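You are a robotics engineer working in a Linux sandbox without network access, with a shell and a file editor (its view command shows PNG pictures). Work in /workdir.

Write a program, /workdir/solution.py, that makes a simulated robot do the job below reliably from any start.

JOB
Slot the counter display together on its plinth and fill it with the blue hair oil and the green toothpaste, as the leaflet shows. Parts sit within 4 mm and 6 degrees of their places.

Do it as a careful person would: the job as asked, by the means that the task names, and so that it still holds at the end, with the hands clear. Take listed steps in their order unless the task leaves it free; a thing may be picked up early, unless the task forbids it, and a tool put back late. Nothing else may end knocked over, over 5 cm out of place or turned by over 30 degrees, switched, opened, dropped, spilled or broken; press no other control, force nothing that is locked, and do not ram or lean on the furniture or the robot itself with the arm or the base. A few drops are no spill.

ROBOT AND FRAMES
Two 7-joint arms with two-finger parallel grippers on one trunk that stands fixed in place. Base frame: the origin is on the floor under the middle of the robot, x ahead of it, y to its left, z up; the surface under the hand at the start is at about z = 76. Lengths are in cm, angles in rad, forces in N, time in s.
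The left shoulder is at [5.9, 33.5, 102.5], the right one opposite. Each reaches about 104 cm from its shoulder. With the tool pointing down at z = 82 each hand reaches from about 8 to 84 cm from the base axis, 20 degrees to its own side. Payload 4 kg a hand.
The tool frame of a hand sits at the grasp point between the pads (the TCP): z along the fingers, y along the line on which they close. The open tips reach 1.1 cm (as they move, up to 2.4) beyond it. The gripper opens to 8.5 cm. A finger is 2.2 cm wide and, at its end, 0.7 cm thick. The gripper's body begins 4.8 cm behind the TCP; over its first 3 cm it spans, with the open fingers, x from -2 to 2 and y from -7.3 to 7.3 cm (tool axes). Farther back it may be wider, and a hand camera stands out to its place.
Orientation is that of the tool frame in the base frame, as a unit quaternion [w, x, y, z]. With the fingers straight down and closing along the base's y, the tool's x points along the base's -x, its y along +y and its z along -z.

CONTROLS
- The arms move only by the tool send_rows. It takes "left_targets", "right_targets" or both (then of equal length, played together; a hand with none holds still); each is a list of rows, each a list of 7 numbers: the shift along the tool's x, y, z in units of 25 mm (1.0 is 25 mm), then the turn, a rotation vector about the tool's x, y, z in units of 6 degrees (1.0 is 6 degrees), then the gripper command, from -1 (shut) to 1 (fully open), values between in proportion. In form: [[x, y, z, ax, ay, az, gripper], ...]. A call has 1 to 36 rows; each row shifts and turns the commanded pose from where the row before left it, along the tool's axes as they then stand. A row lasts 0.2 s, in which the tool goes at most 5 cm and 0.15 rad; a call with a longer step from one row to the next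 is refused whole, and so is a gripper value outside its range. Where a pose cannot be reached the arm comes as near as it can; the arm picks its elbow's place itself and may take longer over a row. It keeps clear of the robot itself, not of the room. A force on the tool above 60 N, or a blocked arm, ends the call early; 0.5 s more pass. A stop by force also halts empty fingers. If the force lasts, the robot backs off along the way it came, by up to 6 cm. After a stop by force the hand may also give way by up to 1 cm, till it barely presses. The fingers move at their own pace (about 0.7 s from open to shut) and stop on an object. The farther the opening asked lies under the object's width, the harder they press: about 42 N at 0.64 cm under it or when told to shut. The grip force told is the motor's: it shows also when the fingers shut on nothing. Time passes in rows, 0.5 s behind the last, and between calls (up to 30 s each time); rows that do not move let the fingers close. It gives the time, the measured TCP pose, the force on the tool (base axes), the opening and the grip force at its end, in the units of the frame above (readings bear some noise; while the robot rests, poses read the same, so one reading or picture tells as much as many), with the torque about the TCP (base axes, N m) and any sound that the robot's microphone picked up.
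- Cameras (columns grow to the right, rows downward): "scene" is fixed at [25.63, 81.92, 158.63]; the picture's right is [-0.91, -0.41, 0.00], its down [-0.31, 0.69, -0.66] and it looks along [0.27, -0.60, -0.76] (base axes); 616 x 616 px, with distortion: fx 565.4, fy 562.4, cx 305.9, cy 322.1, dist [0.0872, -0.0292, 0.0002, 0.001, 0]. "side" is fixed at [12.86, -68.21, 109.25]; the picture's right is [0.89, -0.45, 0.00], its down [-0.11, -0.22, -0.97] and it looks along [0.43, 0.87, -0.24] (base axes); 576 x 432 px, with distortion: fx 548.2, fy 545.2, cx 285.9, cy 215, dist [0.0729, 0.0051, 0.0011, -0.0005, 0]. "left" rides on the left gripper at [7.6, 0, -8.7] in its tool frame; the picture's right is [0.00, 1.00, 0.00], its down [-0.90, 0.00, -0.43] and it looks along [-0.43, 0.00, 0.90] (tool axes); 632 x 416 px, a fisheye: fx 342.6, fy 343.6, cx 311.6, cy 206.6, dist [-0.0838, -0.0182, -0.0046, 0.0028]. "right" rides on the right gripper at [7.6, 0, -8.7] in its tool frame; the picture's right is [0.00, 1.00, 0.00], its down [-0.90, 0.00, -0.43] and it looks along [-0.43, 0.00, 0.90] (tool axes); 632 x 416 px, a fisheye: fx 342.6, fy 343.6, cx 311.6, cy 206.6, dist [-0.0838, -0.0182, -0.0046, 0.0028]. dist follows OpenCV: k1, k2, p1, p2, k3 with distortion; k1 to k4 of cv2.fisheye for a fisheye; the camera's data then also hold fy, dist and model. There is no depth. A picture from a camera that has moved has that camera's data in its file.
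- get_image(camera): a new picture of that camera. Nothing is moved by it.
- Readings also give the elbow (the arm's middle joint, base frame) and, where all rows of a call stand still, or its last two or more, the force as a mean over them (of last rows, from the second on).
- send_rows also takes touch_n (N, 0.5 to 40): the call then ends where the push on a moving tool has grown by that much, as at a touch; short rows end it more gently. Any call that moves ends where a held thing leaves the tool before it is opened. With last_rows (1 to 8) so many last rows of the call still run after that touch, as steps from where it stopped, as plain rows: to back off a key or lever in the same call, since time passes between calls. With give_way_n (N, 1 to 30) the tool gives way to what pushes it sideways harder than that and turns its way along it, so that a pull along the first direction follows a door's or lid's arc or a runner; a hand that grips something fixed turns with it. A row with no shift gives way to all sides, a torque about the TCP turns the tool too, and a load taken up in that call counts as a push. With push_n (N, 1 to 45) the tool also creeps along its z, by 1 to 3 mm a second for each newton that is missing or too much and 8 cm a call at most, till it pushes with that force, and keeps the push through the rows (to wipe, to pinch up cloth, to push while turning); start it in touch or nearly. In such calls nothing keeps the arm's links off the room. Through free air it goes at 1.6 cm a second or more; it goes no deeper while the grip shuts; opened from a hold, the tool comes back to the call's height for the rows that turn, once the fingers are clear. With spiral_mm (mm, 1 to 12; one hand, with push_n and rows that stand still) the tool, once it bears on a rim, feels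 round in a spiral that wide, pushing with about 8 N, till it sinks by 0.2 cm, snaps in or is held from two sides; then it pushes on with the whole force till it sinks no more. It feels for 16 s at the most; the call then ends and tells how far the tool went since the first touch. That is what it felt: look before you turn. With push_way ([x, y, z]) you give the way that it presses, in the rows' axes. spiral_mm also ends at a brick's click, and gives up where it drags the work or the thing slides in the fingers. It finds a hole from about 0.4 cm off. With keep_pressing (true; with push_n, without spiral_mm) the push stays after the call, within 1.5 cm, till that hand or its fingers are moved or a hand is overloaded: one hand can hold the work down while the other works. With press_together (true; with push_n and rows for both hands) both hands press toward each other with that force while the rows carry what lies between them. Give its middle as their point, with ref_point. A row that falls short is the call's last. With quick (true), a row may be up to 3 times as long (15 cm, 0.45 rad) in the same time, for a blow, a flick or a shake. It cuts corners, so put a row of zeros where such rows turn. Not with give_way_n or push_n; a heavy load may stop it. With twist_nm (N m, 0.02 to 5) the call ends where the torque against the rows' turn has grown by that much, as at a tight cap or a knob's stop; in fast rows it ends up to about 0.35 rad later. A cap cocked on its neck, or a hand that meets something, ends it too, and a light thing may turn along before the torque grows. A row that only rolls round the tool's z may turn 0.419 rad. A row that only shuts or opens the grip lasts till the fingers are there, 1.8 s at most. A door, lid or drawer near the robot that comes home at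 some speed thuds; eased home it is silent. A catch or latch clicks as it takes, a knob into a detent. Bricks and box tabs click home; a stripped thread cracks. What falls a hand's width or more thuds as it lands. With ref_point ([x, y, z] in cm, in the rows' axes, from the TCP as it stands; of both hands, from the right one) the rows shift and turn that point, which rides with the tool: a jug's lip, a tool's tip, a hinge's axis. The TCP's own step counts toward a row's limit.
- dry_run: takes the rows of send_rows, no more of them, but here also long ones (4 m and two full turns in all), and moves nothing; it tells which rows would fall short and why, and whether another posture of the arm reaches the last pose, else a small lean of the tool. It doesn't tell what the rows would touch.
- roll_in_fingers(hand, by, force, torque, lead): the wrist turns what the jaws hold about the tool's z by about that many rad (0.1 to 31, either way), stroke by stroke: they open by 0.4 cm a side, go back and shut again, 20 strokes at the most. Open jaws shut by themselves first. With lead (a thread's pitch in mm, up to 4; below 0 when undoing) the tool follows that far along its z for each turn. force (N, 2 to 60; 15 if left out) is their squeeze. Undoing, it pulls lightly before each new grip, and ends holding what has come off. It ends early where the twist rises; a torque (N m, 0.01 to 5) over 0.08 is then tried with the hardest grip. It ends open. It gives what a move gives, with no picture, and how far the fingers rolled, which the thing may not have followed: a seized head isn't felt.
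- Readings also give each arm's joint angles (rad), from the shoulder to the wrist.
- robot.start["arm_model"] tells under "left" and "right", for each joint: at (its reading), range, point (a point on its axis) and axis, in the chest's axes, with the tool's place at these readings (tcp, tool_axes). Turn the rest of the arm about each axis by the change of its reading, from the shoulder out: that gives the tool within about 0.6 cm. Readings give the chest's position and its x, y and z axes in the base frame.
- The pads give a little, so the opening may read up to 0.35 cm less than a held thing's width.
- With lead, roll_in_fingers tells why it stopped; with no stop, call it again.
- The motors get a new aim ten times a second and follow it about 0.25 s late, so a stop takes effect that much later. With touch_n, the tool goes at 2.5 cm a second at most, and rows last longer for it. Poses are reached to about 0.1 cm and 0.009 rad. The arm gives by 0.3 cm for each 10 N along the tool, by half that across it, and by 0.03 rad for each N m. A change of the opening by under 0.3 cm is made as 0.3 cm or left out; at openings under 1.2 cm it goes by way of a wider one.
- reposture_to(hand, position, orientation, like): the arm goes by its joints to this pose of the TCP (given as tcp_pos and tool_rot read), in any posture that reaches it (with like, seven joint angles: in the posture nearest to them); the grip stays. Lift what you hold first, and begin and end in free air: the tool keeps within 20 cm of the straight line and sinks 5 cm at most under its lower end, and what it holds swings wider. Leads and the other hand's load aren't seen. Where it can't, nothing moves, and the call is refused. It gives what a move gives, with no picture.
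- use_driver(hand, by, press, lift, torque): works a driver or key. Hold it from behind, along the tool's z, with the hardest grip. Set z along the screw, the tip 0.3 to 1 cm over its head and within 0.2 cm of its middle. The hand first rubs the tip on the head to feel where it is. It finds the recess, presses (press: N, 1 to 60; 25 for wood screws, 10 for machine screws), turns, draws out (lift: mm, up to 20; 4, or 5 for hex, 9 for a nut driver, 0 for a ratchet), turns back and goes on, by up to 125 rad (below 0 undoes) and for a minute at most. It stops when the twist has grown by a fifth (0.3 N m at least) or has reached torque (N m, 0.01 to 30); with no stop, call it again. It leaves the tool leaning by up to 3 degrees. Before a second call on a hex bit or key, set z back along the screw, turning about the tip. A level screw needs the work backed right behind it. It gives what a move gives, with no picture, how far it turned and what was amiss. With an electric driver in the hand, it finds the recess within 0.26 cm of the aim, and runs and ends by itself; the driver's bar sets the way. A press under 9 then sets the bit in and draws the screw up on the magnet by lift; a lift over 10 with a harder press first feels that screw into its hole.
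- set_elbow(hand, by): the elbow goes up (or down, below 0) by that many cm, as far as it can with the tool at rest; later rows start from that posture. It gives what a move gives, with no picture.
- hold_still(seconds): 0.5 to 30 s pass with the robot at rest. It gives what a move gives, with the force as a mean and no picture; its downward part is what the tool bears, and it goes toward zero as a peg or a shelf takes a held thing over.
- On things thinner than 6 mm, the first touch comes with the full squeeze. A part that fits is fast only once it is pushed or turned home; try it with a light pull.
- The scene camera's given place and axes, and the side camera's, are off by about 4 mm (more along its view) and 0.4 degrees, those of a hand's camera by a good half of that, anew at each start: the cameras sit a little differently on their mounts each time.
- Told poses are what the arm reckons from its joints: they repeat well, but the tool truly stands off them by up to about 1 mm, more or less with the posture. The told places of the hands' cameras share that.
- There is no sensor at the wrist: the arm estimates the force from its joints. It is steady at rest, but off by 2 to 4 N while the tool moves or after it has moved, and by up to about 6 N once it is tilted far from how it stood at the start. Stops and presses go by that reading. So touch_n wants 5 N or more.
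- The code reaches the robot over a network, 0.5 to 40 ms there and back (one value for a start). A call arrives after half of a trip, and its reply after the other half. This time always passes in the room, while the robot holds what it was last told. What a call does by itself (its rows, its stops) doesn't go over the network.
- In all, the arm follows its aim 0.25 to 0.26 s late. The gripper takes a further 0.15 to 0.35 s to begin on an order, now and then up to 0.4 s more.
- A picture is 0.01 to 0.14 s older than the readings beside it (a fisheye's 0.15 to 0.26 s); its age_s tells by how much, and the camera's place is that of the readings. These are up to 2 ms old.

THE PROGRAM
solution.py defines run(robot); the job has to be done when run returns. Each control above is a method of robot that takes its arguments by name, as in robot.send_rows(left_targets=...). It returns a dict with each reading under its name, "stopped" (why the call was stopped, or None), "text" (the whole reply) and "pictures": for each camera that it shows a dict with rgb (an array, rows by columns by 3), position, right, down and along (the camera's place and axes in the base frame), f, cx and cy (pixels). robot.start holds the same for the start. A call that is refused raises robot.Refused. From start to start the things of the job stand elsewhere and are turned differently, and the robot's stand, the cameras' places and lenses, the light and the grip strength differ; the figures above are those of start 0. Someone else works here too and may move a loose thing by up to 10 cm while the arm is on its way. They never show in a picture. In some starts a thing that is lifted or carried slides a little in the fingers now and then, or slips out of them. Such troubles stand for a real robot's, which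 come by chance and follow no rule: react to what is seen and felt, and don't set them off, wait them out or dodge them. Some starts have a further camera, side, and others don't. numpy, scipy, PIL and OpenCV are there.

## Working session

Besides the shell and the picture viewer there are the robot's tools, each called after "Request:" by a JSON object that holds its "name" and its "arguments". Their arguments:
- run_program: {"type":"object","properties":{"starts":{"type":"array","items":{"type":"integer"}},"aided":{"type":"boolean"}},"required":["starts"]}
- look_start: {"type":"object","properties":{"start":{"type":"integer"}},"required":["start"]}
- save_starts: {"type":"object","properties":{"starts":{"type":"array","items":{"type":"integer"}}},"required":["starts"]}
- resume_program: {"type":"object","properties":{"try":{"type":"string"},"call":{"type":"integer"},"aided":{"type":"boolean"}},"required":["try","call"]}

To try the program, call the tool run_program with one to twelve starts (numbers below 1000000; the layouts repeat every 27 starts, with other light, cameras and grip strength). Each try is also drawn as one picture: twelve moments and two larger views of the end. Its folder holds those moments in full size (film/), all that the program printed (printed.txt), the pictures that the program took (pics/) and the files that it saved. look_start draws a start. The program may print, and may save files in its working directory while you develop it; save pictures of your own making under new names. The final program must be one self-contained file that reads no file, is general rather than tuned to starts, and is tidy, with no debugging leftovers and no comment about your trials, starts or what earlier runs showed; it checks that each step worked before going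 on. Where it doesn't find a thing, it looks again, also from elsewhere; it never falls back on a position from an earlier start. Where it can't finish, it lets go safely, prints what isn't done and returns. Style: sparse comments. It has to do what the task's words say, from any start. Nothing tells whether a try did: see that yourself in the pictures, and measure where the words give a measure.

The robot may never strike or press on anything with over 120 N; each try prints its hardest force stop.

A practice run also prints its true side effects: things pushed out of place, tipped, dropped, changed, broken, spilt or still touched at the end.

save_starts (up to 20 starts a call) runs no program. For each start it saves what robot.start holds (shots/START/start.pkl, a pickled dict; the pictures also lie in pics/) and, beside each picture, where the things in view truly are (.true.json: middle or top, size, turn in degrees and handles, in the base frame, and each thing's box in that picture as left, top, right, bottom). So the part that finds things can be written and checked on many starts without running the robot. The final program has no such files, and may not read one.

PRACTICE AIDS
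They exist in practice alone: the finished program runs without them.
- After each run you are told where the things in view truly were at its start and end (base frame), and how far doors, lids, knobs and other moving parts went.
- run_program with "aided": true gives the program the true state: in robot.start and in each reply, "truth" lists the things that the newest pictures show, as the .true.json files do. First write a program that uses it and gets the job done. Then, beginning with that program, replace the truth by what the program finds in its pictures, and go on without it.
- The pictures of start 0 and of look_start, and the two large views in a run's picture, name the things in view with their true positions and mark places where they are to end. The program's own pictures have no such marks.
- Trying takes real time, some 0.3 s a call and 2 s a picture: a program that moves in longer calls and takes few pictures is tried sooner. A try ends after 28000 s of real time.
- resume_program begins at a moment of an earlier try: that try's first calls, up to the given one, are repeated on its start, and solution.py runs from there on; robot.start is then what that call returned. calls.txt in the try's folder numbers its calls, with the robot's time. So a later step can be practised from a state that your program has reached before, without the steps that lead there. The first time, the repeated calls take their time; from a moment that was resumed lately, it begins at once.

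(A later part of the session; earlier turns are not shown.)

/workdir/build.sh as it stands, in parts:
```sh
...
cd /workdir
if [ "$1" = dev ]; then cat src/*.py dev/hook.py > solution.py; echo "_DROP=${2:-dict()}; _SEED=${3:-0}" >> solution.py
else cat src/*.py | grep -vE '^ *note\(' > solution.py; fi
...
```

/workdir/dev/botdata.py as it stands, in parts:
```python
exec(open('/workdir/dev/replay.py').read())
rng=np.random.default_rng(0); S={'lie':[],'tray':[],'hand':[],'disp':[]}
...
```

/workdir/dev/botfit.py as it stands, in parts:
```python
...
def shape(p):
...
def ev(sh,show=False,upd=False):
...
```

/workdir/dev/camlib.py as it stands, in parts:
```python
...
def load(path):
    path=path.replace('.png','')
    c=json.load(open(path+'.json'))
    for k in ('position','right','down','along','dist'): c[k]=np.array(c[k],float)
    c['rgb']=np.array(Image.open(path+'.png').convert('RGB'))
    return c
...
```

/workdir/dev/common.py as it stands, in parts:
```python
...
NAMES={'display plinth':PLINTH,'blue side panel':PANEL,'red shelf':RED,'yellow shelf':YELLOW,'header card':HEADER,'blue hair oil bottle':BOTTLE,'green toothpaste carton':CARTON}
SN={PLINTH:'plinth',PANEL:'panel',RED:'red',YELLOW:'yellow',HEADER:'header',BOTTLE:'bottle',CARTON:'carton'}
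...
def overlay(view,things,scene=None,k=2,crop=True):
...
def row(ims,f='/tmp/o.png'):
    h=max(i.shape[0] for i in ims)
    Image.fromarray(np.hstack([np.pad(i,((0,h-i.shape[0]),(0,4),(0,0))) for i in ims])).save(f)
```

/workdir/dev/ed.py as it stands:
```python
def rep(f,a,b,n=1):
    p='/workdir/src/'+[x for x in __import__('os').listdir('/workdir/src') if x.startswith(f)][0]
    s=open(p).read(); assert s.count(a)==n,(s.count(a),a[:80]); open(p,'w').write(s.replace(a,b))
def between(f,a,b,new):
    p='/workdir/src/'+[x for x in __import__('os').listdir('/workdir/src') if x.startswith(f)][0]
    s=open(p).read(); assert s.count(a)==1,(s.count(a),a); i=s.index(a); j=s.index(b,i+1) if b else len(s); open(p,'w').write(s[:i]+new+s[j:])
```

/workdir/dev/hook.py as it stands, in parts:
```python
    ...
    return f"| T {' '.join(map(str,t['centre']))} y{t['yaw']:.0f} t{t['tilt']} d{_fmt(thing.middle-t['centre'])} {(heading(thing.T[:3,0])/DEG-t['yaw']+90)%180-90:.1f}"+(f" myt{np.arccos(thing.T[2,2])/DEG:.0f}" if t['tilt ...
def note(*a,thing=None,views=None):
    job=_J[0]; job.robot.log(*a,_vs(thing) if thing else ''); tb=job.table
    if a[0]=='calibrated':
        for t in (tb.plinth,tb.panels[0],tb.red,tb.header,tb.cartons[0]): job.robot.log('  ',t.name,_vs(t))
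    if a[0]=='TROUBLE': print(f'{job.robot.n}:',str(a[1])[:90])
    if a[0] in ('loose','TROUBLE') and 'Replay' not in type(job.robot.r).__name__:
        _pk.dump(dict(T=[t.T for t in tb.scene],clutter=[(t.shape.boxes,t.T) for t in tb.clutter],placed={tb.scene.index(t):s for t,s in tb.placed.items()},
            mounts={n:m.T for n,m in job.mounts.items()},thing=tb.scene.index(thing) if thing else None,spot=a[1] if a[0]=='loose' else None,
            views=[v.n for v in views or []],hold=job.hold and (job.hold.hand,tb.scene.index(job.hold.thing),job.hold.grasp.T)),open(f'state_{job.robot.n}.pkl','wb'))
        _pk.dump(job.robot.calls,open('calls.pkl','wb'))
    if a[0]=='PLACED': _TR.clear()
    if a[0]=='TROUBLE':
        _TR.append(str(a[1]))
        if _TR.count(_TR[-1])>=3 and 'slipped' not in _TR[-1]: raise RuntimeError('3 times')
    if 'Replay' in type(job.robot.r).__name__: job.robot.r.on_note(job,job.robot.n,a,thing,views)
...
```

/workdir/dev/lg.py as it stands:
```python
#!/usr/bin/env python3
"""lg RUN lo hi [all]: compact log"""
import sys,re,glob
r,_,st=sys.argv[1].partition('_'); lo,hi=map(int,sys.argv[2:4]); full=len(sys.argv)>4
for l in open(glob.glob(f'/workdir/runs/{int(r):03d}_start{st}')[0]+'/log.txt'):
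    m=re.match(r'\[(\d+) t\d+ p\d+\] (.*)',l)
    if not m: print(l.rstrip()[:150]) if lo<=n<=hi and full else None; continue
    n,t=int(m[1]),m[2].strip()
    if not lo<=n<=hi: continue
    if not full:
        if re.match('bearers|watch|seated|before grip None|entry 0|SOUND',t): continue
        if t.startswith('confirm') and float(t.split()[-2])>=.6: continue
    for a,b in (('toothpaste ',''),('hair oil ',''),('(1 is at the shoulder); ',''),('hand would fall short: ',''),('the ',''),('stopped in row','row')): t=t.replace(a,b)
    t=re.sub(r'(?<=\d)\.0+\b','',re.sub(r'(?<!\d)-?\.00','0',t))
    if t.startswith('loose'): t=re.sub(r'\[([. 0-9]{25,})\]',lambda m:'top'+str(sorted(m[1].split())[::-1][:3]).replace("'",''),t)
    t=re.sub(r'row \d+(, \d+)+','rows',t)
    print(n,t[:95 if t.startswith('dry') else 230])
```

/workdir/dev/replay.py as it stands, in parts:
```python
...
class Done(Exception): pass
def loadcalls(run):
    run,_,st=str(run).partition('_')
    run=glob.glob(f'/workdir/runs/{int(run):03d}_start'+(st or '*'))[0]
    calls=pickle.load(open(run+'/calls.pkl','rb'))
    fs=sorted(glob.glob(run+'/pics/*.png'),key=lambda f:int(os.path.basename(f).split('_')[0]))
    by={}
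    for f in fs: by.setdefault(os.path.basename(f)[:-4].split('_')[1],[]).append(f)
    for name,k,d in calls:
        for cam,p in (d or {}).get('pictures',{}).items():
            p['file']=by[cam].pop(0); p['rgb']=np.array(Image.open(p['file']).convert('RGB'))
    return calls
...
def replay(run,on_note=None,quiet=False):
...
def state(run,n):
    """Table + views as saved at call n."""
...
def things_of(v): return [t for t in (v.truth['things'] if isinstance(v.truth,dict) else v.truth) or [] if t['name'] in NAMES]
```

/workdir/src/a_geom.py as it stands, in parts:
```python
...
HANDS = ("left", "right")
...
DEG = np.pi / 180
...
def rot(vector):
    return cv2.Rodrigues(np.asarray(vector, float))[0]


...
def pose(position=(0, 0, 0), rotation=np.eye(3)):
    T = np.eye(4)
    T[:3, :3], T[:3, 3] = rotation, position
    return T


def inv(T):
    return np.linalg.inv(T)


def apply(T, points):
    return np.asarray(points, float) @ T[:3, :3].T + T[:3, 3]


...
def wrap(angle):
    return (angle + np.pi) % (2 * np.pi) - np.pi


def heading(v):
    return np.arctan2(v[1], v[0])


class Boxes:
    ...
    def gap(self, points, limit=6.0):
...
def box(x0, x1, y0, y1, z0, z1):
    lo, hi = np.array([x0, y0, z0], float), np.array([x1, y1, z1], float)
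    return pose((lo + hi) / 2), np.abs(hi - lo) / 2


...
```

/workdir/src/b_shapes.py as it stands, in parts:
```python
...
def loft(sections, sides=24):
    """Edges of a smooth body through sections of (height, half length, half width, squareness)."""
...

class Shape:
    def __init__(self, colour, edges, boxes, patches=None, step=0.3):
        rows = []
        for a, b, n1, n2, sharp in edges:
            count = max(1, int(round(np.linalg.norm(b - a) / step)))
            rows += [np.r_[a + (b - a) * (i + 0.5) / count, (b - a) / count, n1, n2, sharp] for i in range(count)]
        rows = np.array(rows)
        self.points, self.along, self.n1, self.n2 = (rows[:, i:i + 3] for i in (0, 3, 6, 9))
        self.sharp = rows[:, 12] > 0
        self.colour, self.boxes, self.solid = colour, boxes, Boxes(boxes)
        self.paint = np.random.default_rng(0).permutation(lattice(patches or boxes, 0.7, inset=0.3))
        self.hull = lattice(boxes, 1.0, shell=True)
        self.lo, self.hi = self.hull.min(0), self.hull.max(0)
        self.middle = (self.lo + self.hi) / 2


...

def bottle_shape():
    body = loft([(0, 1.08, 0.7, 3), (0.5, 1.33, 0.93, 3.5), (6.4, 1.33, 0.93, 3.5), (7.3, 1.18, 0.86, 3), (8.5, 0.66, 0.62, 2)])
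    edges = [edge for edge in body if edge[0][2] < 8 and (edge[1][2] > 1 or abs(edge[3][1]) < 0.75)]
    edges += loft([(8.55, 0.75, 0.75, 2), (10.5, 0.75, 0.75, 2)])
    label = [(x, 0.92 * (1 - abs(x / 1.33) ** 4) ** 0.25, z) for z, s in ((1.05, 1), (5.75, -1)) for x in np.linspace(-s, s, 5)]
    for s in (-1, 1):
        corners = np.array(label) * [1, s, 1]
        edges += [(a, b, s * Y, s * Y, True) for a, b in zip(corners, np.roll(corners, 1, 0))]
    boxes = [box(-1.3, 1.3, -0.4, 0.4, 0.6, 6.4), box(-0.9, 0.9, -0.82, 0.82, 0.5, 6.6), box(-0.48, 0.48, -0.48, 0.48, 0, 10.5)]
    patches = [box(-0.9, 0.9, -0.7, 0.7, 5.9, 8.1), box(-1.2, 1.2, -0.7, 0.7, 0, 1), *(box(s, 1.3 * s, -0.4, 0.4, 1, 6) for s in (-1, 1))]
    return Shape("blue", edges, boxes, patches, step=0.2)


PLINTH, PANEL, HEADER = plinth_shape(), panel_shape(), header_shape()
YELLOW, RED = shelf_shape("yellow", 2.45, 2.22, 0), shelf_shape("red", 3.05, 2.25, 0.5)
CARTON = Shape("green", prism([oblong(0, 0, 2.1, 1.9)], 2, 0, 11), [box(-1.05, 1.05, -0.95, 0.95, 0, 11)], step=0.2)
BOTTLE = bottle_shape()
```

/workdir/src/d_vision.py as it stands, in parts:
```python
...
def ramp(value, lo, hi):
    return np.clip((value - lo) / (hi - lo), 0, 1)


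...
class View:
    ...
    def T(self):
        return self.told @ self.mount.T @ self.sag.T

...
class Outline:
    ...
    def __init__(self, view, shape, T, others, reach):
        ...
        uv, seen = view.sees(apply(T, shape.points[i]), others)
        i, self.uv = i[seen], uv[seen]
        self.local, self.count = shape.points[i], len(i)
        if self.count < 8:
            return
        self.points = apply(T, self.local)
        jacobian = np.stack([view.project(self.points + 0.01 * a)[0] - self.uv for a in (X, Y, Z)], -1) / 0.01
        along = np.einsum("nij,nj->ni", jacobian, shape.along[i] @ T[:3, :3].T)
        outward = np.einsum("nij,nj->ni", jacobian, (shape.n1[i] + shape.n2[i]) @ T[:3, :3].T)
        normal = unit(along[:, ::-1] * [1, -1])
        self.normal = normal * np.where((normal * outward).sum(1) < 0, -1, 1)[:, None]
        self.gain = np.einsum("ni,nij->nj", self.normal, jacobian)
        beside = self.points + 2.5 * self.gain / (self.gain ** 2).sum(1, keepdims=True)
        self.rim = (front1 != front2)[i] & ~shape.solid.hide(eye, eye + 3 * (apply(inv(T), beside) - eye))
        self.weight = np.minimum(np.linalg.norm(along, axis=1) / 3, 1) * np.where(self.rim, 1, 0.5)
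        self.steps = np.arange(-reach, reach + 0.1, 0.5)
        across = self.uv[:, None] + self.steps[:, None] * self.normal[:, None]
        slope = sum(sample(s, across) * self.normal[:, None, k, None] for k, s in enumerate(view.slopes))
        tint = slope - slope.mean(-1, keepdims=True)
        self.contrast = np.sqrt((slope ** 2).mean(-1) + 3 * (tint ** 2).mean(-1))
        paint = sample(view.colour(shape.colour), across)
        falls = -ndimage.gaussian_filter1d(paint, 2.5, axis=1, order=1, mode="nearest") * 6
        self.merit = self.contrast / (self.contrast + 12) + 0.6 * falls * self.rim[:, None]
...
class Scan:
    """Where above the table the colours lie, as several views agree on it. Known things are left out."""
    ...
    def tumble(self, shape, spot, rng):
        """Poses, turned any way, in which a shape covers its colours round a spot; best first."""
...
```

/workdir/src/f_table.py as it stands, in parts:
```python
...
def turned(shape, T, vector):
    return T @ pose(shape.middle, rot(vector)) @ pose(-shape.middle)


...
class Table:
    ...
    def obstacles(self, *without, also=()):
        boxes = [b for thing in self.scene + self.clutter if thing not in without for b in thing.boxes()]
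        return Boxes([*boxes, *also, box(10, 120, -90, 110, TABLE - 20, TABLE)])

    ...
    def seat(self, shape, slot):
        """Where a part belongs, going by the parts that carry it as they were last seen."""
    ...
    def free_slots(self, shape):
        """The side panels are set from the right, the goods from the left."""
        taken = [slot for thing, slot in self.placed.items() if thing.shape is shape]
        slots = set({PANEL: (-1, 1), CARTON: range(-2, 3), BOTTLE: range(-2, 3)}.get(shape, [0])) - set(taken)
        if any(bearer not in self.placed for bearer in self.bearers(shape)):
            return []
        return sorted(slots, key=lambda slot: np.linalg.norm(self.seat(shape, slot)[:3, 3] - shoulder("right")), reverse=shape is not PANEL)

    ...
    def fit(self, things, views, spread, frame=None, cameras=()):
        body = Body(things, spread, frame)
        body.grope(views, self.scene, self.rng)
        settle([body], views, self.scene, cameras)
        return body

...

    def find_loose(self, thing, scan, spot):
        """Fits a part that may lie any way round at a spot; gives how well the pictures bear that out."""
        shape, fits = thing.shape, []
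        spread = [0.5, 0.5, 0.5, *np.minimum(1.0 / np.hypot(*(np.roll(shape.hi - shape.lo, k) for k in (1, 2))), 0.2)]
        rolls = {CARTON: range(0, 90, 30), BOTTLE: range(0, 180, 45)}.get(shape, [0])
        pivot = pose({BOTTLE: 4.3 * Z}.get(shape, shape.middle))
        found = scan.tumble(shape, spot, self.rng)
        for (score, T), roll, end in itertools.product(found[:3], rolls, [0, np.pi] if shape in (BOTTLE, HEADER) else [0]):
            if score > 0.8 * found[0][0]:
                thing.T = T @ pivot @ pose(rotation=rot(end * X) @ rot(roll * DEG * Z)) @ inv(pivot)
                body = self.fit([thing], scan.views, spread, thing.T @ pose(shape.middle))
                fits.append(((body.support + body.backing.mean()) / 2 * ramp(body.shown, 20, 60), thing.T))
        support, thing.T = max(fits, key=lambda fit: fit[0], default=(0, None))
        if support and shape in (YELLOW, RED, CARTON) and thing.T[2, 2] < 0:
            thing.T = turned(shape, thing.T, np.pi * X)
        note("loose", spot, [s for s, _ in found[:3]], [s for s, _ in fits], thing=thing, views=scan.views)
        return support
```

View /tmp/o.png

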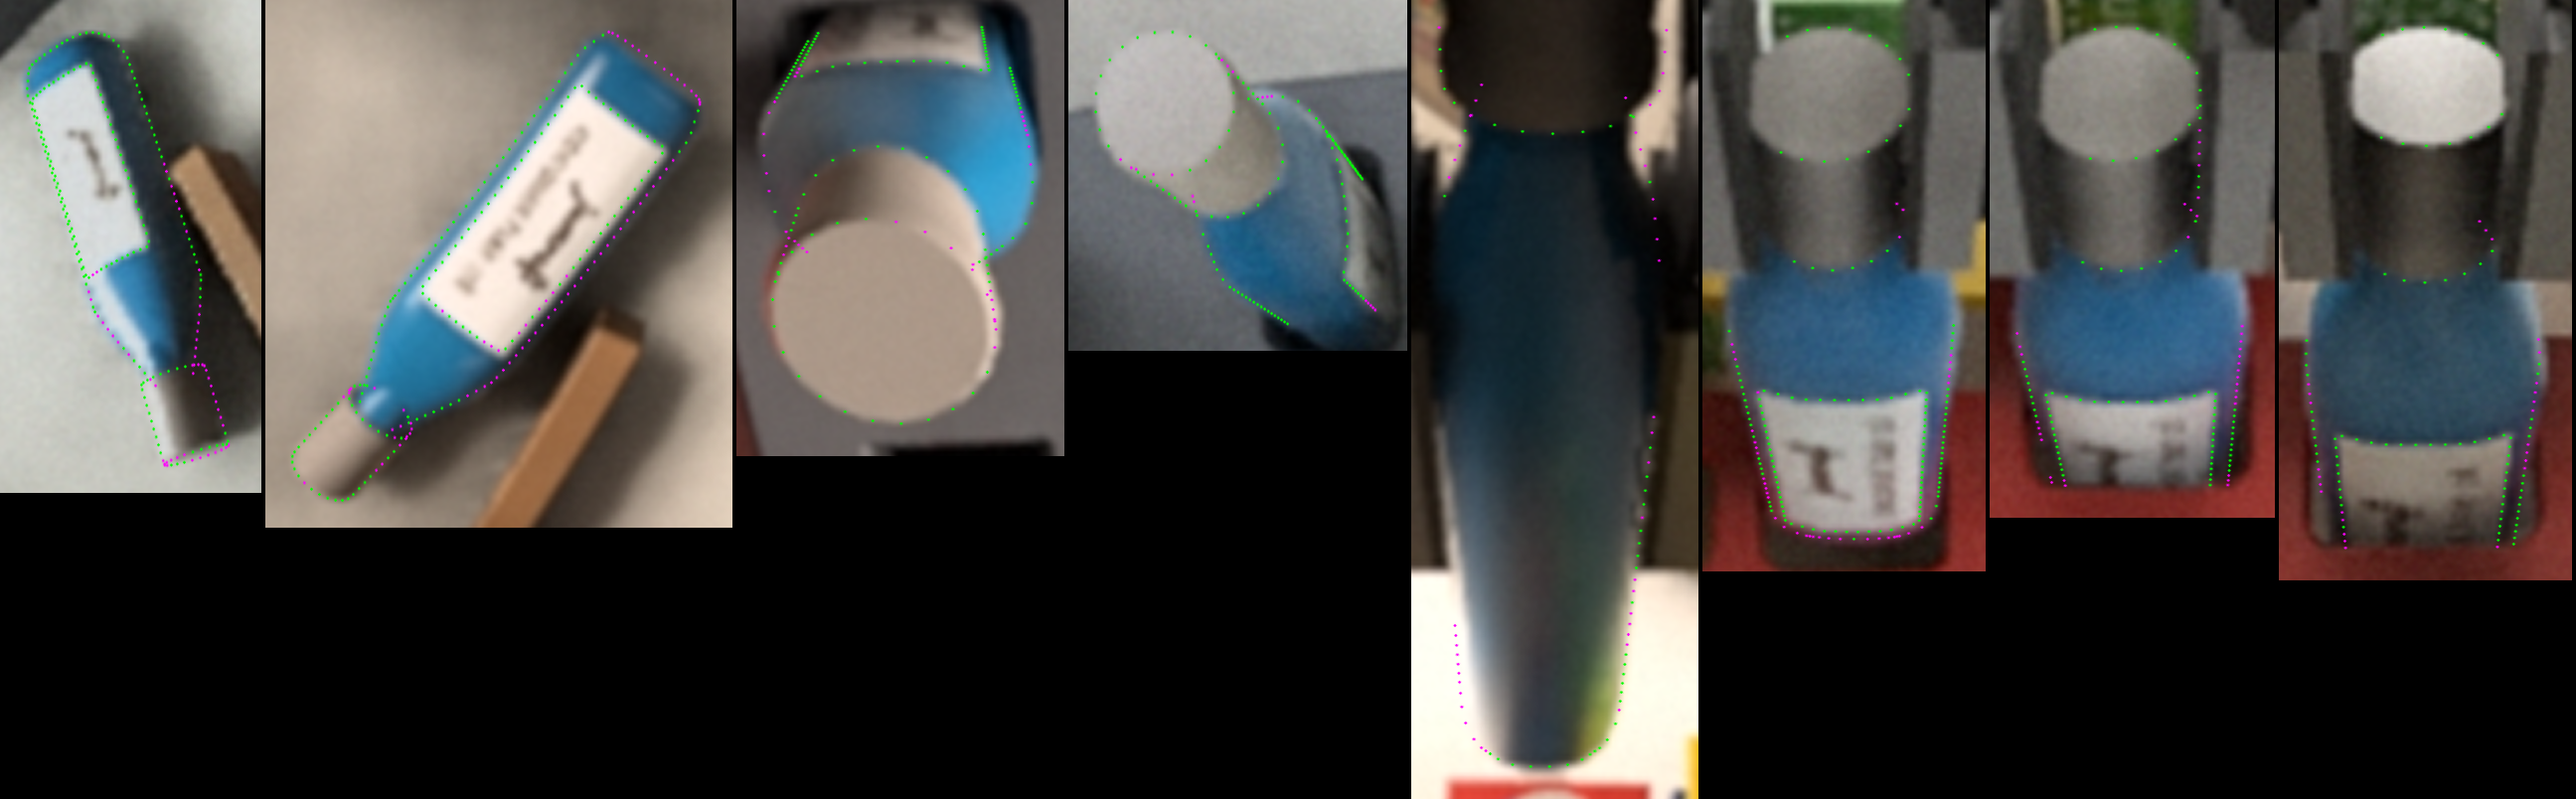

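```bash
cd /workdir
python3 - <<'E'
exec(open('dev/ed.py').read())
between('b','class Shape:','        self.colour, self.boxes','''class Shape:
    """Prints are edges at which the colour ends within a face; it lies to their right."""

    def __init__(self, colour, edges, boxes, patches=None, prints=(), step=0.3):
        rows = []
        for k, (a, b, n1, n2, sharp) in enumerate([*edges, *prints]):
            count = max(1, int(round(np.linalg.norm(b - a) / step)))
            rows += [np.r_[a + (b - a) * (i + 0.5) / count, (b - a) / count, n1, n2, sharp, k >= len(edges)] for i in range(count)]
        rows = np.array(rows)
        self.points, self.along, self.n1, self.n2 = (rows[:, i:i + 3] for i in (0, 3, 6, 9))
        self.sharp, self.printed = rows[:, 12:].T > 0
        self.outward = np.where(self.printed[:, None], np.cross(self.n1, self.along), self.n1 + self.n2)
''')
rep('b','''        self.middle = (self.lo + self.hi) / 2
''','''        self.middle, self.axis = (self.lo + self.hi) / 2, np.eye(3)[np.argmax(self.hi - self.lo)]
''')
between('b','def bottle_shape():','PLINTH, PANEL, HEADER =','''def bottle_shape():
    body = loft([(0, 1.12, 0.75, 3.3), (0.55, 1.33, 0.93, 3.3), (6.5, 1.33, 0.93, 3.3), (7.3, 1.06, 0.82, 2.8), (8.6, 0.5, 0.48, 2)])
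    edges = [edge for edge in body if edge[0][2] < 8] + loft([(8.62, 0.78, 0.78, 2), (10.55, 0.78, 0.78, 2)])
    label = [(x, 0.93 * (1 - abs(x / 1.33) ** 3.3) ** 0.3, z) for z, s in ((0.9, 1.02), (5.75, -1.02)) for x in np.linspace(-s, s, 5)]
    prints = [(a, b, s * Y, s * Y, True) for s in (-1, 1) for corners in [np.multiply(label, [s, s, 1])]
              for a, b in zip(corners, np.roll(corners, 1, 0))]
    boxes = [box(-1.27, 1.27, -0.4, 0.4, 0.6, 6.4), box(-0.9, 0.9, -0.82, 0.82, 0.5, 6.6), box(-0.35, 0.35, -0.35, 0.35, 0, 9),
             box(-0.53, 0.53, -0.53, 0.53, 8.62, 10.5)]
    patches = [box(-0.9, 0.9, -0.7, 0.7, 5.9, 8.1), box(-1.2, 1.2, -0.7, 0.7, 0, 1), *(box(s, 1.3 * s, -0.4, 0.4, 1, 6) for s in (-1, 1))]
    return Shape("blue", edges, boxes, patches, prints, step=0.2)


''')
rep('d','(shape.n1[i] + shape.n2[i]) @ T[:3, :3].T','shape.outward[i] @ T[:3, :3].T')
rep('d','eye + 3 * (apply(inv(T), beside) - eye))\n','eye + 3 * (apply(inv(T), beside) - eye)) | shape.printed[i]\n')
E
cat > /tmp/t.py <<'E'
__name__='x'
exec(open('/workdir/dev/botfit.py').read())
k=BOTTLE.printed; print(((np.array([0,0,3.3])-BOTTLE.points[k]*[1,0,1])*BOTTLE.outward[k]).sum(1).min())
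ev(BOTTLE,True,True)
E
python3 /tmp/t.py; dev/lg.py 11_7 667 716 | cut -c1-150| head -30; grep -h "dry" runs/011_start7/log.txt | sed -n '3,6p' | cut -c1-250;  dev/lg.py 11_7 1062 1072
```

```text
0.20612499999999997
lie [ 0.707  0.775  0.805 -0.002  0.014 -0.04 ] min [0.62  0.662 0.702]
tray [ 0.765  0.824  0.842 -0.034 -0.018  0.038] min [0.66  0.701 0.741]
hand [ 0.752  0.817  0.82  -0.009  0.014  0.036] min [0.473 0.528 0.612]
disp [ 0.725  0.783  0.82  -0.013 -0.036  0.032] min [0.58  0.612 0.641]
667 gripped 2.85 33.10 [-.30 .10 2] | T 54.9 -13.4 78.7 y-97 t113 d[0 -.07 .05] 6.9 myt112
667 way out [0 0 0]
669 dry right rows (row 2: arm would meet other arm; short by 0.9 cm and 0.017 rad; no clear postur
670 dry right rows (row 2: arm would meet other arm; short by 1 cm and 0.017 rad; no clear posture 
671 dry right rows (row 2: arm would meet other arm; short by 1.5 cm and 0.035 rad; no clear postur
672 dry right rows (row 2: arm would meet other arm; short by 1.2 cm and 0.035 rad; another posture
673 dry right rows (row 2: arm would meet other arm; short by 1.5 cm and 0.035 rad; no clear postur
674 dry right rows (row 2: arm would meet other arm; short by 1.4 cm and 0.035 rad; no clear postur
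675 dry right rows (row 8: arm would meet other arm; short by 1.5 cm and 0.122
676 dry right rows (row 10: arm would meet other arm; short by 1.5 cm
677 dry right rows (row 5: arm would meet other arm; short by 0.9 cm and 0
678 dry right rows (row 5: arm would meet other arm; short by 0.5 cm and 0
679 dry right rows (row 6: arm would meet other arm; short by 1.1
680 dry right rows (row 4: arm would meet other arm; short by 0.6 cm and 0.052 rad; ano
681 dry right rows (row 2: arm would meet other arm; short by 0.9 cm and 0.017 rad; no clear postur
682 dry right rows (row 2: arm would meet other arm; short by 1.5 cm and 0.035 rad; no clear postur
683 dry right rows (row 2: arm would meet other arm; short by 1.5 cm and 0.035 rad; no clear postur
684 dry right rows (row 2: arm would meet other arm; short by 1.2 cm and 0.035 rad; another posture
685 dry right rows (row 2: arm would meet other arm; short by 1.5 cm and 0.035 rad; no clear postur
686 dry right rows (row 2: arm would meet other arm; short by 1.3 cm and 0.035 rad; no clear postur
687 dry right rows (row 4: arm would meet other arm; short by 0.9 cm and 0.052 rad; ano
688 dry right rows (row 5: arm would meet other arm; short by 0.9 cm and 0
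689 dry right rows (row 5: arm would meet other arm; short by 0.6 cm and 0
690 dry right rows (row 6: arm would meet other arm; short by 1.2
691 dry right rows (row 4: arm would meet other arm; short by 0.5 cm and 0.035 rad; ano
692 dry right rows (row 5: arm would meet other arm; short by 0.4 cm a
693 dry right rows (row 2: arm would meet other arm; short by 1.1 cm and 0.035 rad; no clear postur
694 dry right rows (row 2: arm would meet other arm; short by 0.7 cm and 0.017 rad; no clear postur
695 dry right rows (row 2: arm would meet other arm; short by 1.1 cm and 0.052 rad; no clear postur
696 dry right rows (row 2: arm would meet other arm; short by 0.8 cm and 0.035 rad; another posture
[671 t1071 p123] dry right hand would fall short: row 2, 3, 4, 5, 6, 7, 8, 9, 10, 11, 12 (row 2: the arm would meet the other arm; short by 1.5 cm and 0.035 rad; no clear posture reaches the 
[672 t1071 p123] dry right hand would fall short: row 2, 3, 4, 5, 6, 7, 8, 9, 10, 11, 12, 13 (row 2: the arm would meet the other arm; short by 1.2 cm and 0.035 rad; another posture of the ar
[673 t1071 p123] dry right hand would fall short: row 2, 3, 4, 5, 6, 7, 8, 9, 10, 11 (row 2: the arm would meet the other arm; short by 1.5 cm and 0.035 rad; no clear posture reaches the last
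[674 t1071 p123] dry right hand would fall short: row 2, 3, 4, 5, 6, 7, 8, 9, 10, 11, 12 (row 2: the arm would meet the other arm; short by 1.4 cm and 0.035 rad; no clear posture reaches the 
1062 gripped 1.48 21.60 [-1.90 -1.60 1.30] | T 54.2 -9.9 81.3 y31 t0 d[-.02 -.04 -.05] 1.5
1062 way out [0 0 0]
1066 travel left [54.39 27.01 99.23] fell short
1068 travel left [54.39 27.01 101.23] fell short
1070 travel left [54.39 27.01 97.23] fell short
1070 travel left [54.39 27.01 95.73] no clear way
1070 TROUBLE left hand did not get to display
1070 travel left [61.56 -19.38 92.69] no clear way
1070 travel left [61.57 -19.38 92.69] no clear way
1072 travel left [50.14 -10.27 92.05] fell short
```

```bash
cd /workdir && cat > dev/calls.py <<'E'
#!/usr/bin/env python3
import sys,pickle,glob,numpy as np
np.set_printoptions(precision=2,suppress=True,linewidth=200)
r,_,st=sys.argv[1].partition('_'); lo,hi=map(int,sys.argv[2:4]); n=0
for name,k,d in pickle.load(open(f'/workdir/runs/{int(r):03d}_start{st}/calls.pkl','rb'))[1:]:
    n+=d is not None
    if lo<=n<=hi and d:
        h=[x[:-8] for x in k if x.endswith('_targets')]
        if name=='send_rows': h=h[0]; rows=np.array(k[h+'_targets']); print(n,h,len(rows),{a:b for a,b in k.items() if 'targ' not in a} or '',d['clock'],d[h+'_tcp_pos'],'F',d[h+'_force'],'w',d[h+'_width'],np.array(d[h+'_joint angles']),d['text'][:int(sys.argv[4])] if len(sys.argv)>4 else '')
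        else: print(n,name,d['text'][:150] if name=='dry_run' else k)
E
chmod +x dev/calls.py; dev/calls.py 11_7 1054 1074 130
```

```text
1054 left 14  1709.7 [54.44, -9.81, 92.52] F [-2.3, -1.3, -0.8] w 8.47 [ 0.78  0.92  0.18  0.79 -0.16  1.44  0.36] clock: 1709.7
left_tcp_pos: [54.44, -9.81, 92.52]
left_tool_rot: [0.007, 0.877, -0.481, -0.003]
left_force: [-2.3, -1.3, -0.8]
lef
1055 hold_still {'seconds': 0.6}
1056 get_image {'camera': 'left'}
1057 left 1  1712.3 [54.44, -9.79, 92.53] F [-2.2, -1.3, -0.9] w 3.07 [ 0.78  0.92  0.18  0.79 -0.16  1.44  0.36] clock: 1712.3
left_tcp_pos: [54.44, -9.79, 92.53]
left_tool_rot: [0.007, 0.877, -0.481, -0.003]
left_force: [-2.2, -1.3, -0.9]
lef
1058 left 1  1713.0 [54.23, -9.9, 91.05] F [-2.2, -2.4, -0.6] w 3.07 [ 0.79  0.92  0.18  0.85 -0.15  1.37  0.35] clock: 1713.0
left_tcp_pos: [54.23, -9.9, 91.05]
left_tool_rot: [0.002, 0.877, -0.481, 0.005]
left_force: [-2.2, -2.4, -0.6]
left_
1059 left 9 {'touch_n': 10} 1715.3 [54.12, -9.92, 86.9] F [-2.1, -1.6, 1.2] w 3.07 [ 0.79  0.95  0.17  0.93 -0.15  1.27  0.35] clock: 1715.3
left_tcp_pos: [54.12, -9.92, 86.9]
left_tool_rot: [0.001, 0.877, -0.48, 0.004]
left_force: [-2.1, -1.6, 1.2]
left_wr
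1060 left 1  1716.0 [54.13, -9.93, 86.97] F [-2.0, -1.6, 1.2] w 3.07 [ 0.79  0.95  0.17  0.93 -0.15  1.27  0.35] clock: 1716.0
left_tcp_pos: [54.13, -9.93, 86.97]
left_tool_rot: [0.001, 0.877, -0.48, 0.004]
left_force: [-2.0, -1.6, 1.2]
left_m
1061 left 1  1717.3 [54.13, -9.93, 86.89] F [-2.1, -1.6, 1.4] w 1.48 [ 0.79  0.95  0.17  0.93 -0.15  1.27  0.35] clock: 1717.3
left_tcp_pos: [54.13, -9.93, 86.89]
left_tool_rot: [0.001, 0.877, -0.48, 0.004]
left_force: [-2.1, -1.6, 1.4]
left_m
1062 hold_still {'seconds': 0.6}
1063 left 7 {'touch_n': 20} 1720.8 [54.18, -9.96, 90.95] F [-0.6, -1.7, -0.6] w 1.48 [ 0.79  0.92  0.17  0.84 -0.14  1.38  0.34] clock: 1720.8
left_tcp_pos: [54.18, -9.96, 90.95]
left_tool_rot: [0.0, 0.877, -0.48, 0.002]
left_force: [-0.6, -1.7, -0.6]
left_wr
1064 dry_run every row is in reach
1065 dry_run every row is in reach
1066 left 25  1726.4 [54.56, 27.04, 100.32] F [-2.8, -2.4, 18.2] w 1.48 [ 0.28  0.46  0.25  1.42 -0.12  1.27  1.01] clock: 1726.4
left_tcp_pos: [54.56, 27.04, 100.32]
left_tool_rot: [-0.002, 0.87, -0.492, 0.006]
left_force: [-2.8, -2.4, 18.2]
lef
1067 dry_run every row is in reach
1068 left 4  1727.7 [54.41, 27.0, 100.37] F [-0.9, -2.8, 4.2] w 1.48 [ 0.28  0.46  0.25  1.4  -0.11  1.29  1.  ] clock: 1727.7
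left_tcp_pos: [54.41, 27.0, 100.37]
left_tool_rot: [0.0, 0.871, -0.492, -0.002]
left_force: [-0.9, -2.8, 4.2]
left_m
1069 dry_run every row is in reach
1070 left 5  1729.3 [54.54, 26.94, 98.97] F [-3.6, -2.3, 30.0] w 1.52 [ 0.27  0.47  0.24  1.45 -0.12  1.23  1.01] clock: 1729.3
left_tcp_pos: [54.54, 26.94, 98.97]
left_tool_rot: [-0.001, 0.87, -0.492, 0.007]
left_force: [-3.6, -2.3, 30.0]
left
1071 dry_run every row is in reach
1072 left 24  1734.8 [49.86, -10.21, 90.16] F [-2.5, -2.1, -0.4] w 1.52 [ 0.85  0.85  0.17  1.02 -0.14  1.28  0.33] clock: 1734.8
left_tcp_pos: [49.86, -10.21, 90.16]
left_tool_rot: [0.002, 0.871, -0.492, -0.001]
left_force: [-2.5, -2.1, -0.4]
le
1073 dry_run every row is in reach
1074 left 9  1737.1 [56.51, 5.3, 92.01] F [-1.7, -2.3, 0.1] w 1.52 [ 0.59  0.72  0.18  1.22 -0.13  1.2   0.62] clock: 1737.1
left_tcp_pos: [56.51, 5.3, 92.01]
left_tool_rot: [0.0, 0.871, -0.492, 0.008]
left_force: [-1.7, -2.3, 0.1]
left_mean
```

```bash
cd /workdir && python3 - <<'E'
exec(open('dev/ed.py').read())
between('f','    def find_loose(self','','''    def trial(self, thing, T, views):
        """Fits a part from a rough pose; gives how well the pictures bear it out there, and the pose."""
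        shape, thing.T = thing.shape, T
        spread = [0.5, 0.5, 0.5, *np.minimum(1.0 / np.hypot(*(np.roll(shape.hi - shape.lo, k) for k in (1, 2))), 0.25)]
        body = self.fit([thing], views, spread, T @ pose(shape.middle), [view.sag for view in views])
        for view in views:
            view.sag.T = view.sag.expected
        solid = self.obstacles(thing, *self.clutter, *(kit.stand for kit in self.kits))
        sunk = ramp(-solid.gap(apply(thing.T, shape.hull), 1), 0.3, 1)
        return ((body.support + body.backing.mean()) / 2 - 0.3 * sunk) * ramp(body.shown, 20, 60), thing.T

    def find_loose(self, thing, scan, spot):
        """Fits a part that may lie any way round at a spot; gives how well the pictures bear that out."""
        shape, views = thing.shape, scan.views
        places = [self.seat(shape, slot) for slot in self.free_slots(shape)]
        places += [kit.stand.T @ place for other, (kit, place) in self.homes.items() if other.shape is shape]
        guesses = [T for T in places if np.linalg.norm(apply(T, shape.hull) - spot, axis=1).min() < 2.5]
        rolls = {CARTON: range(0, 90, 30), BOTTLE: range(0, 180, 45)}.get(shape, [0])
        pivot = pose({BOTTLE: 4.3 * Z}.get(shape, shape.middle))
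        found = scan.tumble(shape, spot, self.rng)
        guesses += [T @ pivot @ pose(rotation=rot(end * X) @ rot(roll * DEG * Z)) @ inv(pivot) for score, T in found[:3]
                    for roll in rolls for end in (0, np.pi)[:1 + (shape in (BOTTLE, HEADER))] if score > 0.8 * found[0][0]]
        fits = sorted((self.trial(thing, T, views) for T in guesses), key=lambda fit: -fit[0])
        fits += [self.trial(thing, T @ pose(shift * shape.axis), views) for _, T in fits[:2] for shift in (-2.6, -1.3, 0, 1.3, 2.6)]
        support, thing.T = max(fits, key=lambda fit: fit[0])
        if shape in (YELLOW, RED, CARTON) and thing.T[2, 2] < 0:
            thing.T = turned(shape, thing.T, np.pi * X)
        note("loose", spot, [s for s, _ in found[:3]], sorted([s for s, _ in fits])[:-4:-1], thing=thing, views=views, fits=fits)
        return support
''')
s=open('dev/hook.py').read().replace("def note(*a,thing=None,views=None):","def note(*a,thing=None,views=None,**_):"); open('dev/hook.py','w').write(s)
s=open('dev/replay.py').read().replace("def loadcalls(run):","@lru_cache(1)\ndef loadcalls(run):"); open('dev/replay.py','w').write(s)
E
cat > dev/loose.py <<'E'
exec(open('/workdir/dev/replay.py').read())
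import time
def err(shape,T,t):
    d=np.linalg.norm(apply(T,shape.middle)-t['centre']); best=999
    syms={CARTON:[rot(a*np.pi*X)@rot(b*np.pi/2*Z) for a in (0,1) for b in range(4)],PANEL:[np.eye(3)],BOTTLE:[rot(b*np.pi*Z) for b in (0,1)],HEADER:[rot(b*np.pi*Z) for b in (0,1)]}.get(shape,[rot(a*np.pi*X)@rot(b*np.pi*Z) for a in (0,1) for b in (0,1)])
    for S in syms:
        R=T[:3,:3]@S; best=min(best,np.hypot(np.arccos(np.clip(R[2,2],-1,1))/DEG-t['tilt'],wrap(heading(R[:,0])-t['yaw']*DEG)/DEG*np.hypot(*R[:2,0])))
    return d,best
def cases(args):
    for a in args:
        run,_,ns=a.partition(':'); r,_,st=run.partition('_')
        ns=[int(x) for x in ns.split(',')] if ns else sorted(int(f.split('_')[-1][:-4]) for f in glob.glob(f'/workdir/runs/{int(r):03d}_start{st}/state_*.pkl'))
        for n in ns:
            s=state(run,n)
            if s['spot'] is not None: yield run,n,s
if __name__=='__main__':
    got={}; seen={}
    def note(*a,**k): got.update(k,a=a)
    for run,n,s in cases(sys.argv[1:]):
        tb,th,vs=s['tb'],s['thing'],s['views']; th.T=None; t0=time.time()
        ts=[t for t in things_of(vs[-1]) if NAMES[t['name']] is th.shape and not any(o.T is not None and o.shape is th.shape and np.linalg.norm(o.middle-t['centre'])<.7 for o in tb.parts)]
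        if not ts: print(run,n,'no truth'); continue
        t=min(ts,key=lambda t:np.linalg.norm(t['centre']-s['spot'])); key=(run,*np.round(t['centre'])); seen[key]=seen.get(key,0)+1
        if seen[key]>2 and ':' not in sys.argv[1]: continue
        scan=Scan(vs,tb.scene+tb.clutter); sup=tb.find_loose(th,scan,s['spot'])
        es=[(f,err(th.shape,T,t)) for f,T in got['fits']]
        print(run,n,SN[th.shape],len(vs),t['centre'],t['tilt'],f'sup {sup:.2f} err %.2f %.0f'%err(th.shape,th.T,t),'wrong %.2f'%max([0]+[f for f,(d,a) in es if d>.6 or a>15]),f'{time.time()-t0:.0f}s',flush=True)
        if len(sys.argv)==2 and ':' in sys.argv[1]: row([overlay(v,[th],tb.scene,k=3) for v in vs if v.name in HANDS])
E
export OMP_NUM_THREADS=1 OPENBLAS_NUM_THREADS=1; (python3 dev/loose.py 10_0 10_3 11_5 11_6 > /tmp/a.txt 2>&1 & python3 dev/loose.py 11_7 11_16 > /tmp/b.txt 2>&1; wait); cat /tmp/a.txt /tmp/b.txt
```

```text
10_0 210 red 5 [41.8, -12.6, 77.8] 0 sup 0.89 err 0.05 1 wrong 0.68 8s
10_0 487 bottle 5 [54.4, 12.6, 83.4] 0 sup 0.87 err 0.15 3 wrong 0.68 9s
10_0 494 bottle 6 [54.4, 12.6, 83.4] 0 sup 0.88 err 0.19 1 wrong 0.68 11s
10_3 364 carton 5 [68.6, -22.7, 79.0] 111 sup 0.87 err 0.14 0 wrong 0.57 7s
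11_5 259 carton 5 [81.6, 3.4, 76.9] 90 sup 0.81 err 0.18 0 wrong 0.55 7s
11_5 303 carton 5 [67.0, 33.5, 80.8] 140 sup 0.89 err 0.09 1 wrong 0.52 7s
11_6 232 carton 5 [52.4, 23.3, 87.0] 33 sup 0.93 err 0.06 1 wrong 0.65 7s
11_6 301 carton 5 [60.8, 0.2, 82.1] 0 sup 0.89 err 0.13 1 wrong 0.48 6s
11_6 305 carton 6 [60.8, 0.2, 82.1] 0 sup 0.84 err 0.15 0 wrong 0.47 6s
11_6 417 carton 5 [53.8, 14.3, 76.9] 90 sup 0.86 err 0.04 1 wrong 0.61 6s
11_6 468 carton 5 [43.9, 4.7, 77.5] 95 sup 0.80 err 0.20 1 wrong 0.59 7s
11_6 630 carton 5 [61.3, -9.5, 82.1] 180 sup 0.89 err 0.11 1 wrong 0.52 7s
11_6 637 carton 6 [61.3, -9.5, 82.1] 180 sup 0.91 err 0.11 0 wrong 0.54 8s
11_6 830 bottle 5 [47.8, 20.5, 83.4] 0 sup 0.89 err 0.15 1 wrong 0.44 9s
11_6 834 bottle 6 [47.8, 20.5, 83.4] 0 sup 0.86 err 0.14 0 wrong 0.46 12s
11_7 364 carton 5 [67.4, -14.5, 82.1] 0 sup 0.90 err 0.10 0 wrong 0.52 7s
11_7 491 bottle 5 [53.9, 38.7, 76.9] 90 sup 0.74 err 0.19 1 wrong 0.46 7s
11_7 495 bottle 6 [53.9, 38.7, 76.9] 90 sup 0.74 err 0.17 1 wrong 0.50 8s
11_7 641 bottle 5 [54.9, -13.4, 78.7] 113 sup 0.85 err 0.06 2 wrong 0.65 9s
11_7 738 bottle 5 [51.3, -2.1, 76.9] 90 sup 0.77 err 0.18 0 wrong 0.62 7s
11_7 783 bottle 5 [41.2, 26.6, 79.7] 126 sup 0.74 err 0.10 0 wrong 0.57 10s
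11_7 787 bottle 6 [41.2, 26.6, 79.7] 126 sup 0.72 err 0.08 1 wrong 0.59 10s
11_7 952 bottle 5 [59.2, 9.7, 81.2] 0 sup 0.67 err 0.09 2 wrong 0.55 8s
11_7 956 bottle 6 [59.2, 9.7, 81.2] 0 sup 0.66 err 0.08 2 wrong 0.56 12s
11_7 973 bottle 9 [54.3, 27.0, 83.4] 0 sup 0.79 err 0.11 1 wrong 0.61 16s
11_7 1040 bottle 5 [54.2, -9.9, 81.2] 0 sup 0.82 err 0.11 2 wrong 0.63 11s
11_7 1094 bottle 5 [56.7, 5.2, 81.2] 0 sup 0.36 err 0.15 175 wrong 0.36 10s
11_7 1098 bottle 6 [56.7, 5.2, 81.2] 0 sup 0.72 err 0.08 2 wrong 0.55 12s
11_7 1324 bottle 5 [50.6, 25.8, 83.5] 17 sup 0.45 err 14.66 83 wrong 0.45 6s
11_7 1330 bottle 6 [47.4, 23.8, 83.5] 18 sup 0.37 err 47.50 76 wrong 0.37 6s
11_7 1340 bottle 8 [47.4, 23.8, 83.5] 18 sup 0.18 err 24.79 59 wrong 0.18 13s
11_7 1411 bottle 8 [50.6, 25.8, 83.5] 17 sup 0.43 err 1.84 100 wrong 0.43 13s
11_16 445 bottle 5 [56.5, 8.4, 81.2] 0 sup 0.70 err 0.10 1 wrong 0.43 8s
11_16 492 bottle 5 [51.0, 18.5, 83.4] 0 sup 0.90 err 0.14 1 wrong 0.62 7s
11_16 496 bottle 6 [51.0, 18.5, 83.4] 0 sup 0.85 err 0.15 0 wrong 0.45 9s
11_16 644 bottle 5 [47.6, 20.2, 83.4] 0 sup 0.88 err 0.17 1 wrong 0.49 8s
11_16 648 bottle 6 [47.6, 20.2, 83.4] 0 sup 0.83 err 0.19 1 wrong 0.41 8s
11_16 694 bottle 5 [61.9, 11.6, 76.9] 90 sup 0.87 err 0.18 0 wrong 0.62 6s
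11_16 741 bottle 5 [63.8, -11.4, 81.8] 0 sup 0.80 err 0.11 1 wrong 0.48 8s
11_16 841 bottle 5 [50.2, -0.6, 76.9] 90 sup 0.85 err 0.21 0 wrong 0.48 5s
```

```bash
cd /workdir && wc -l src/*
```

```text
  140 src/a_geom.py
  129 src/b_shapes.py
   43 src/c_hand.py
  378 src/d_vision.py
  131 src/e_arms.py
  217 src/f_table.py
  149 src/g_plan.py
  471 src/h_job.py
 1658 total
```

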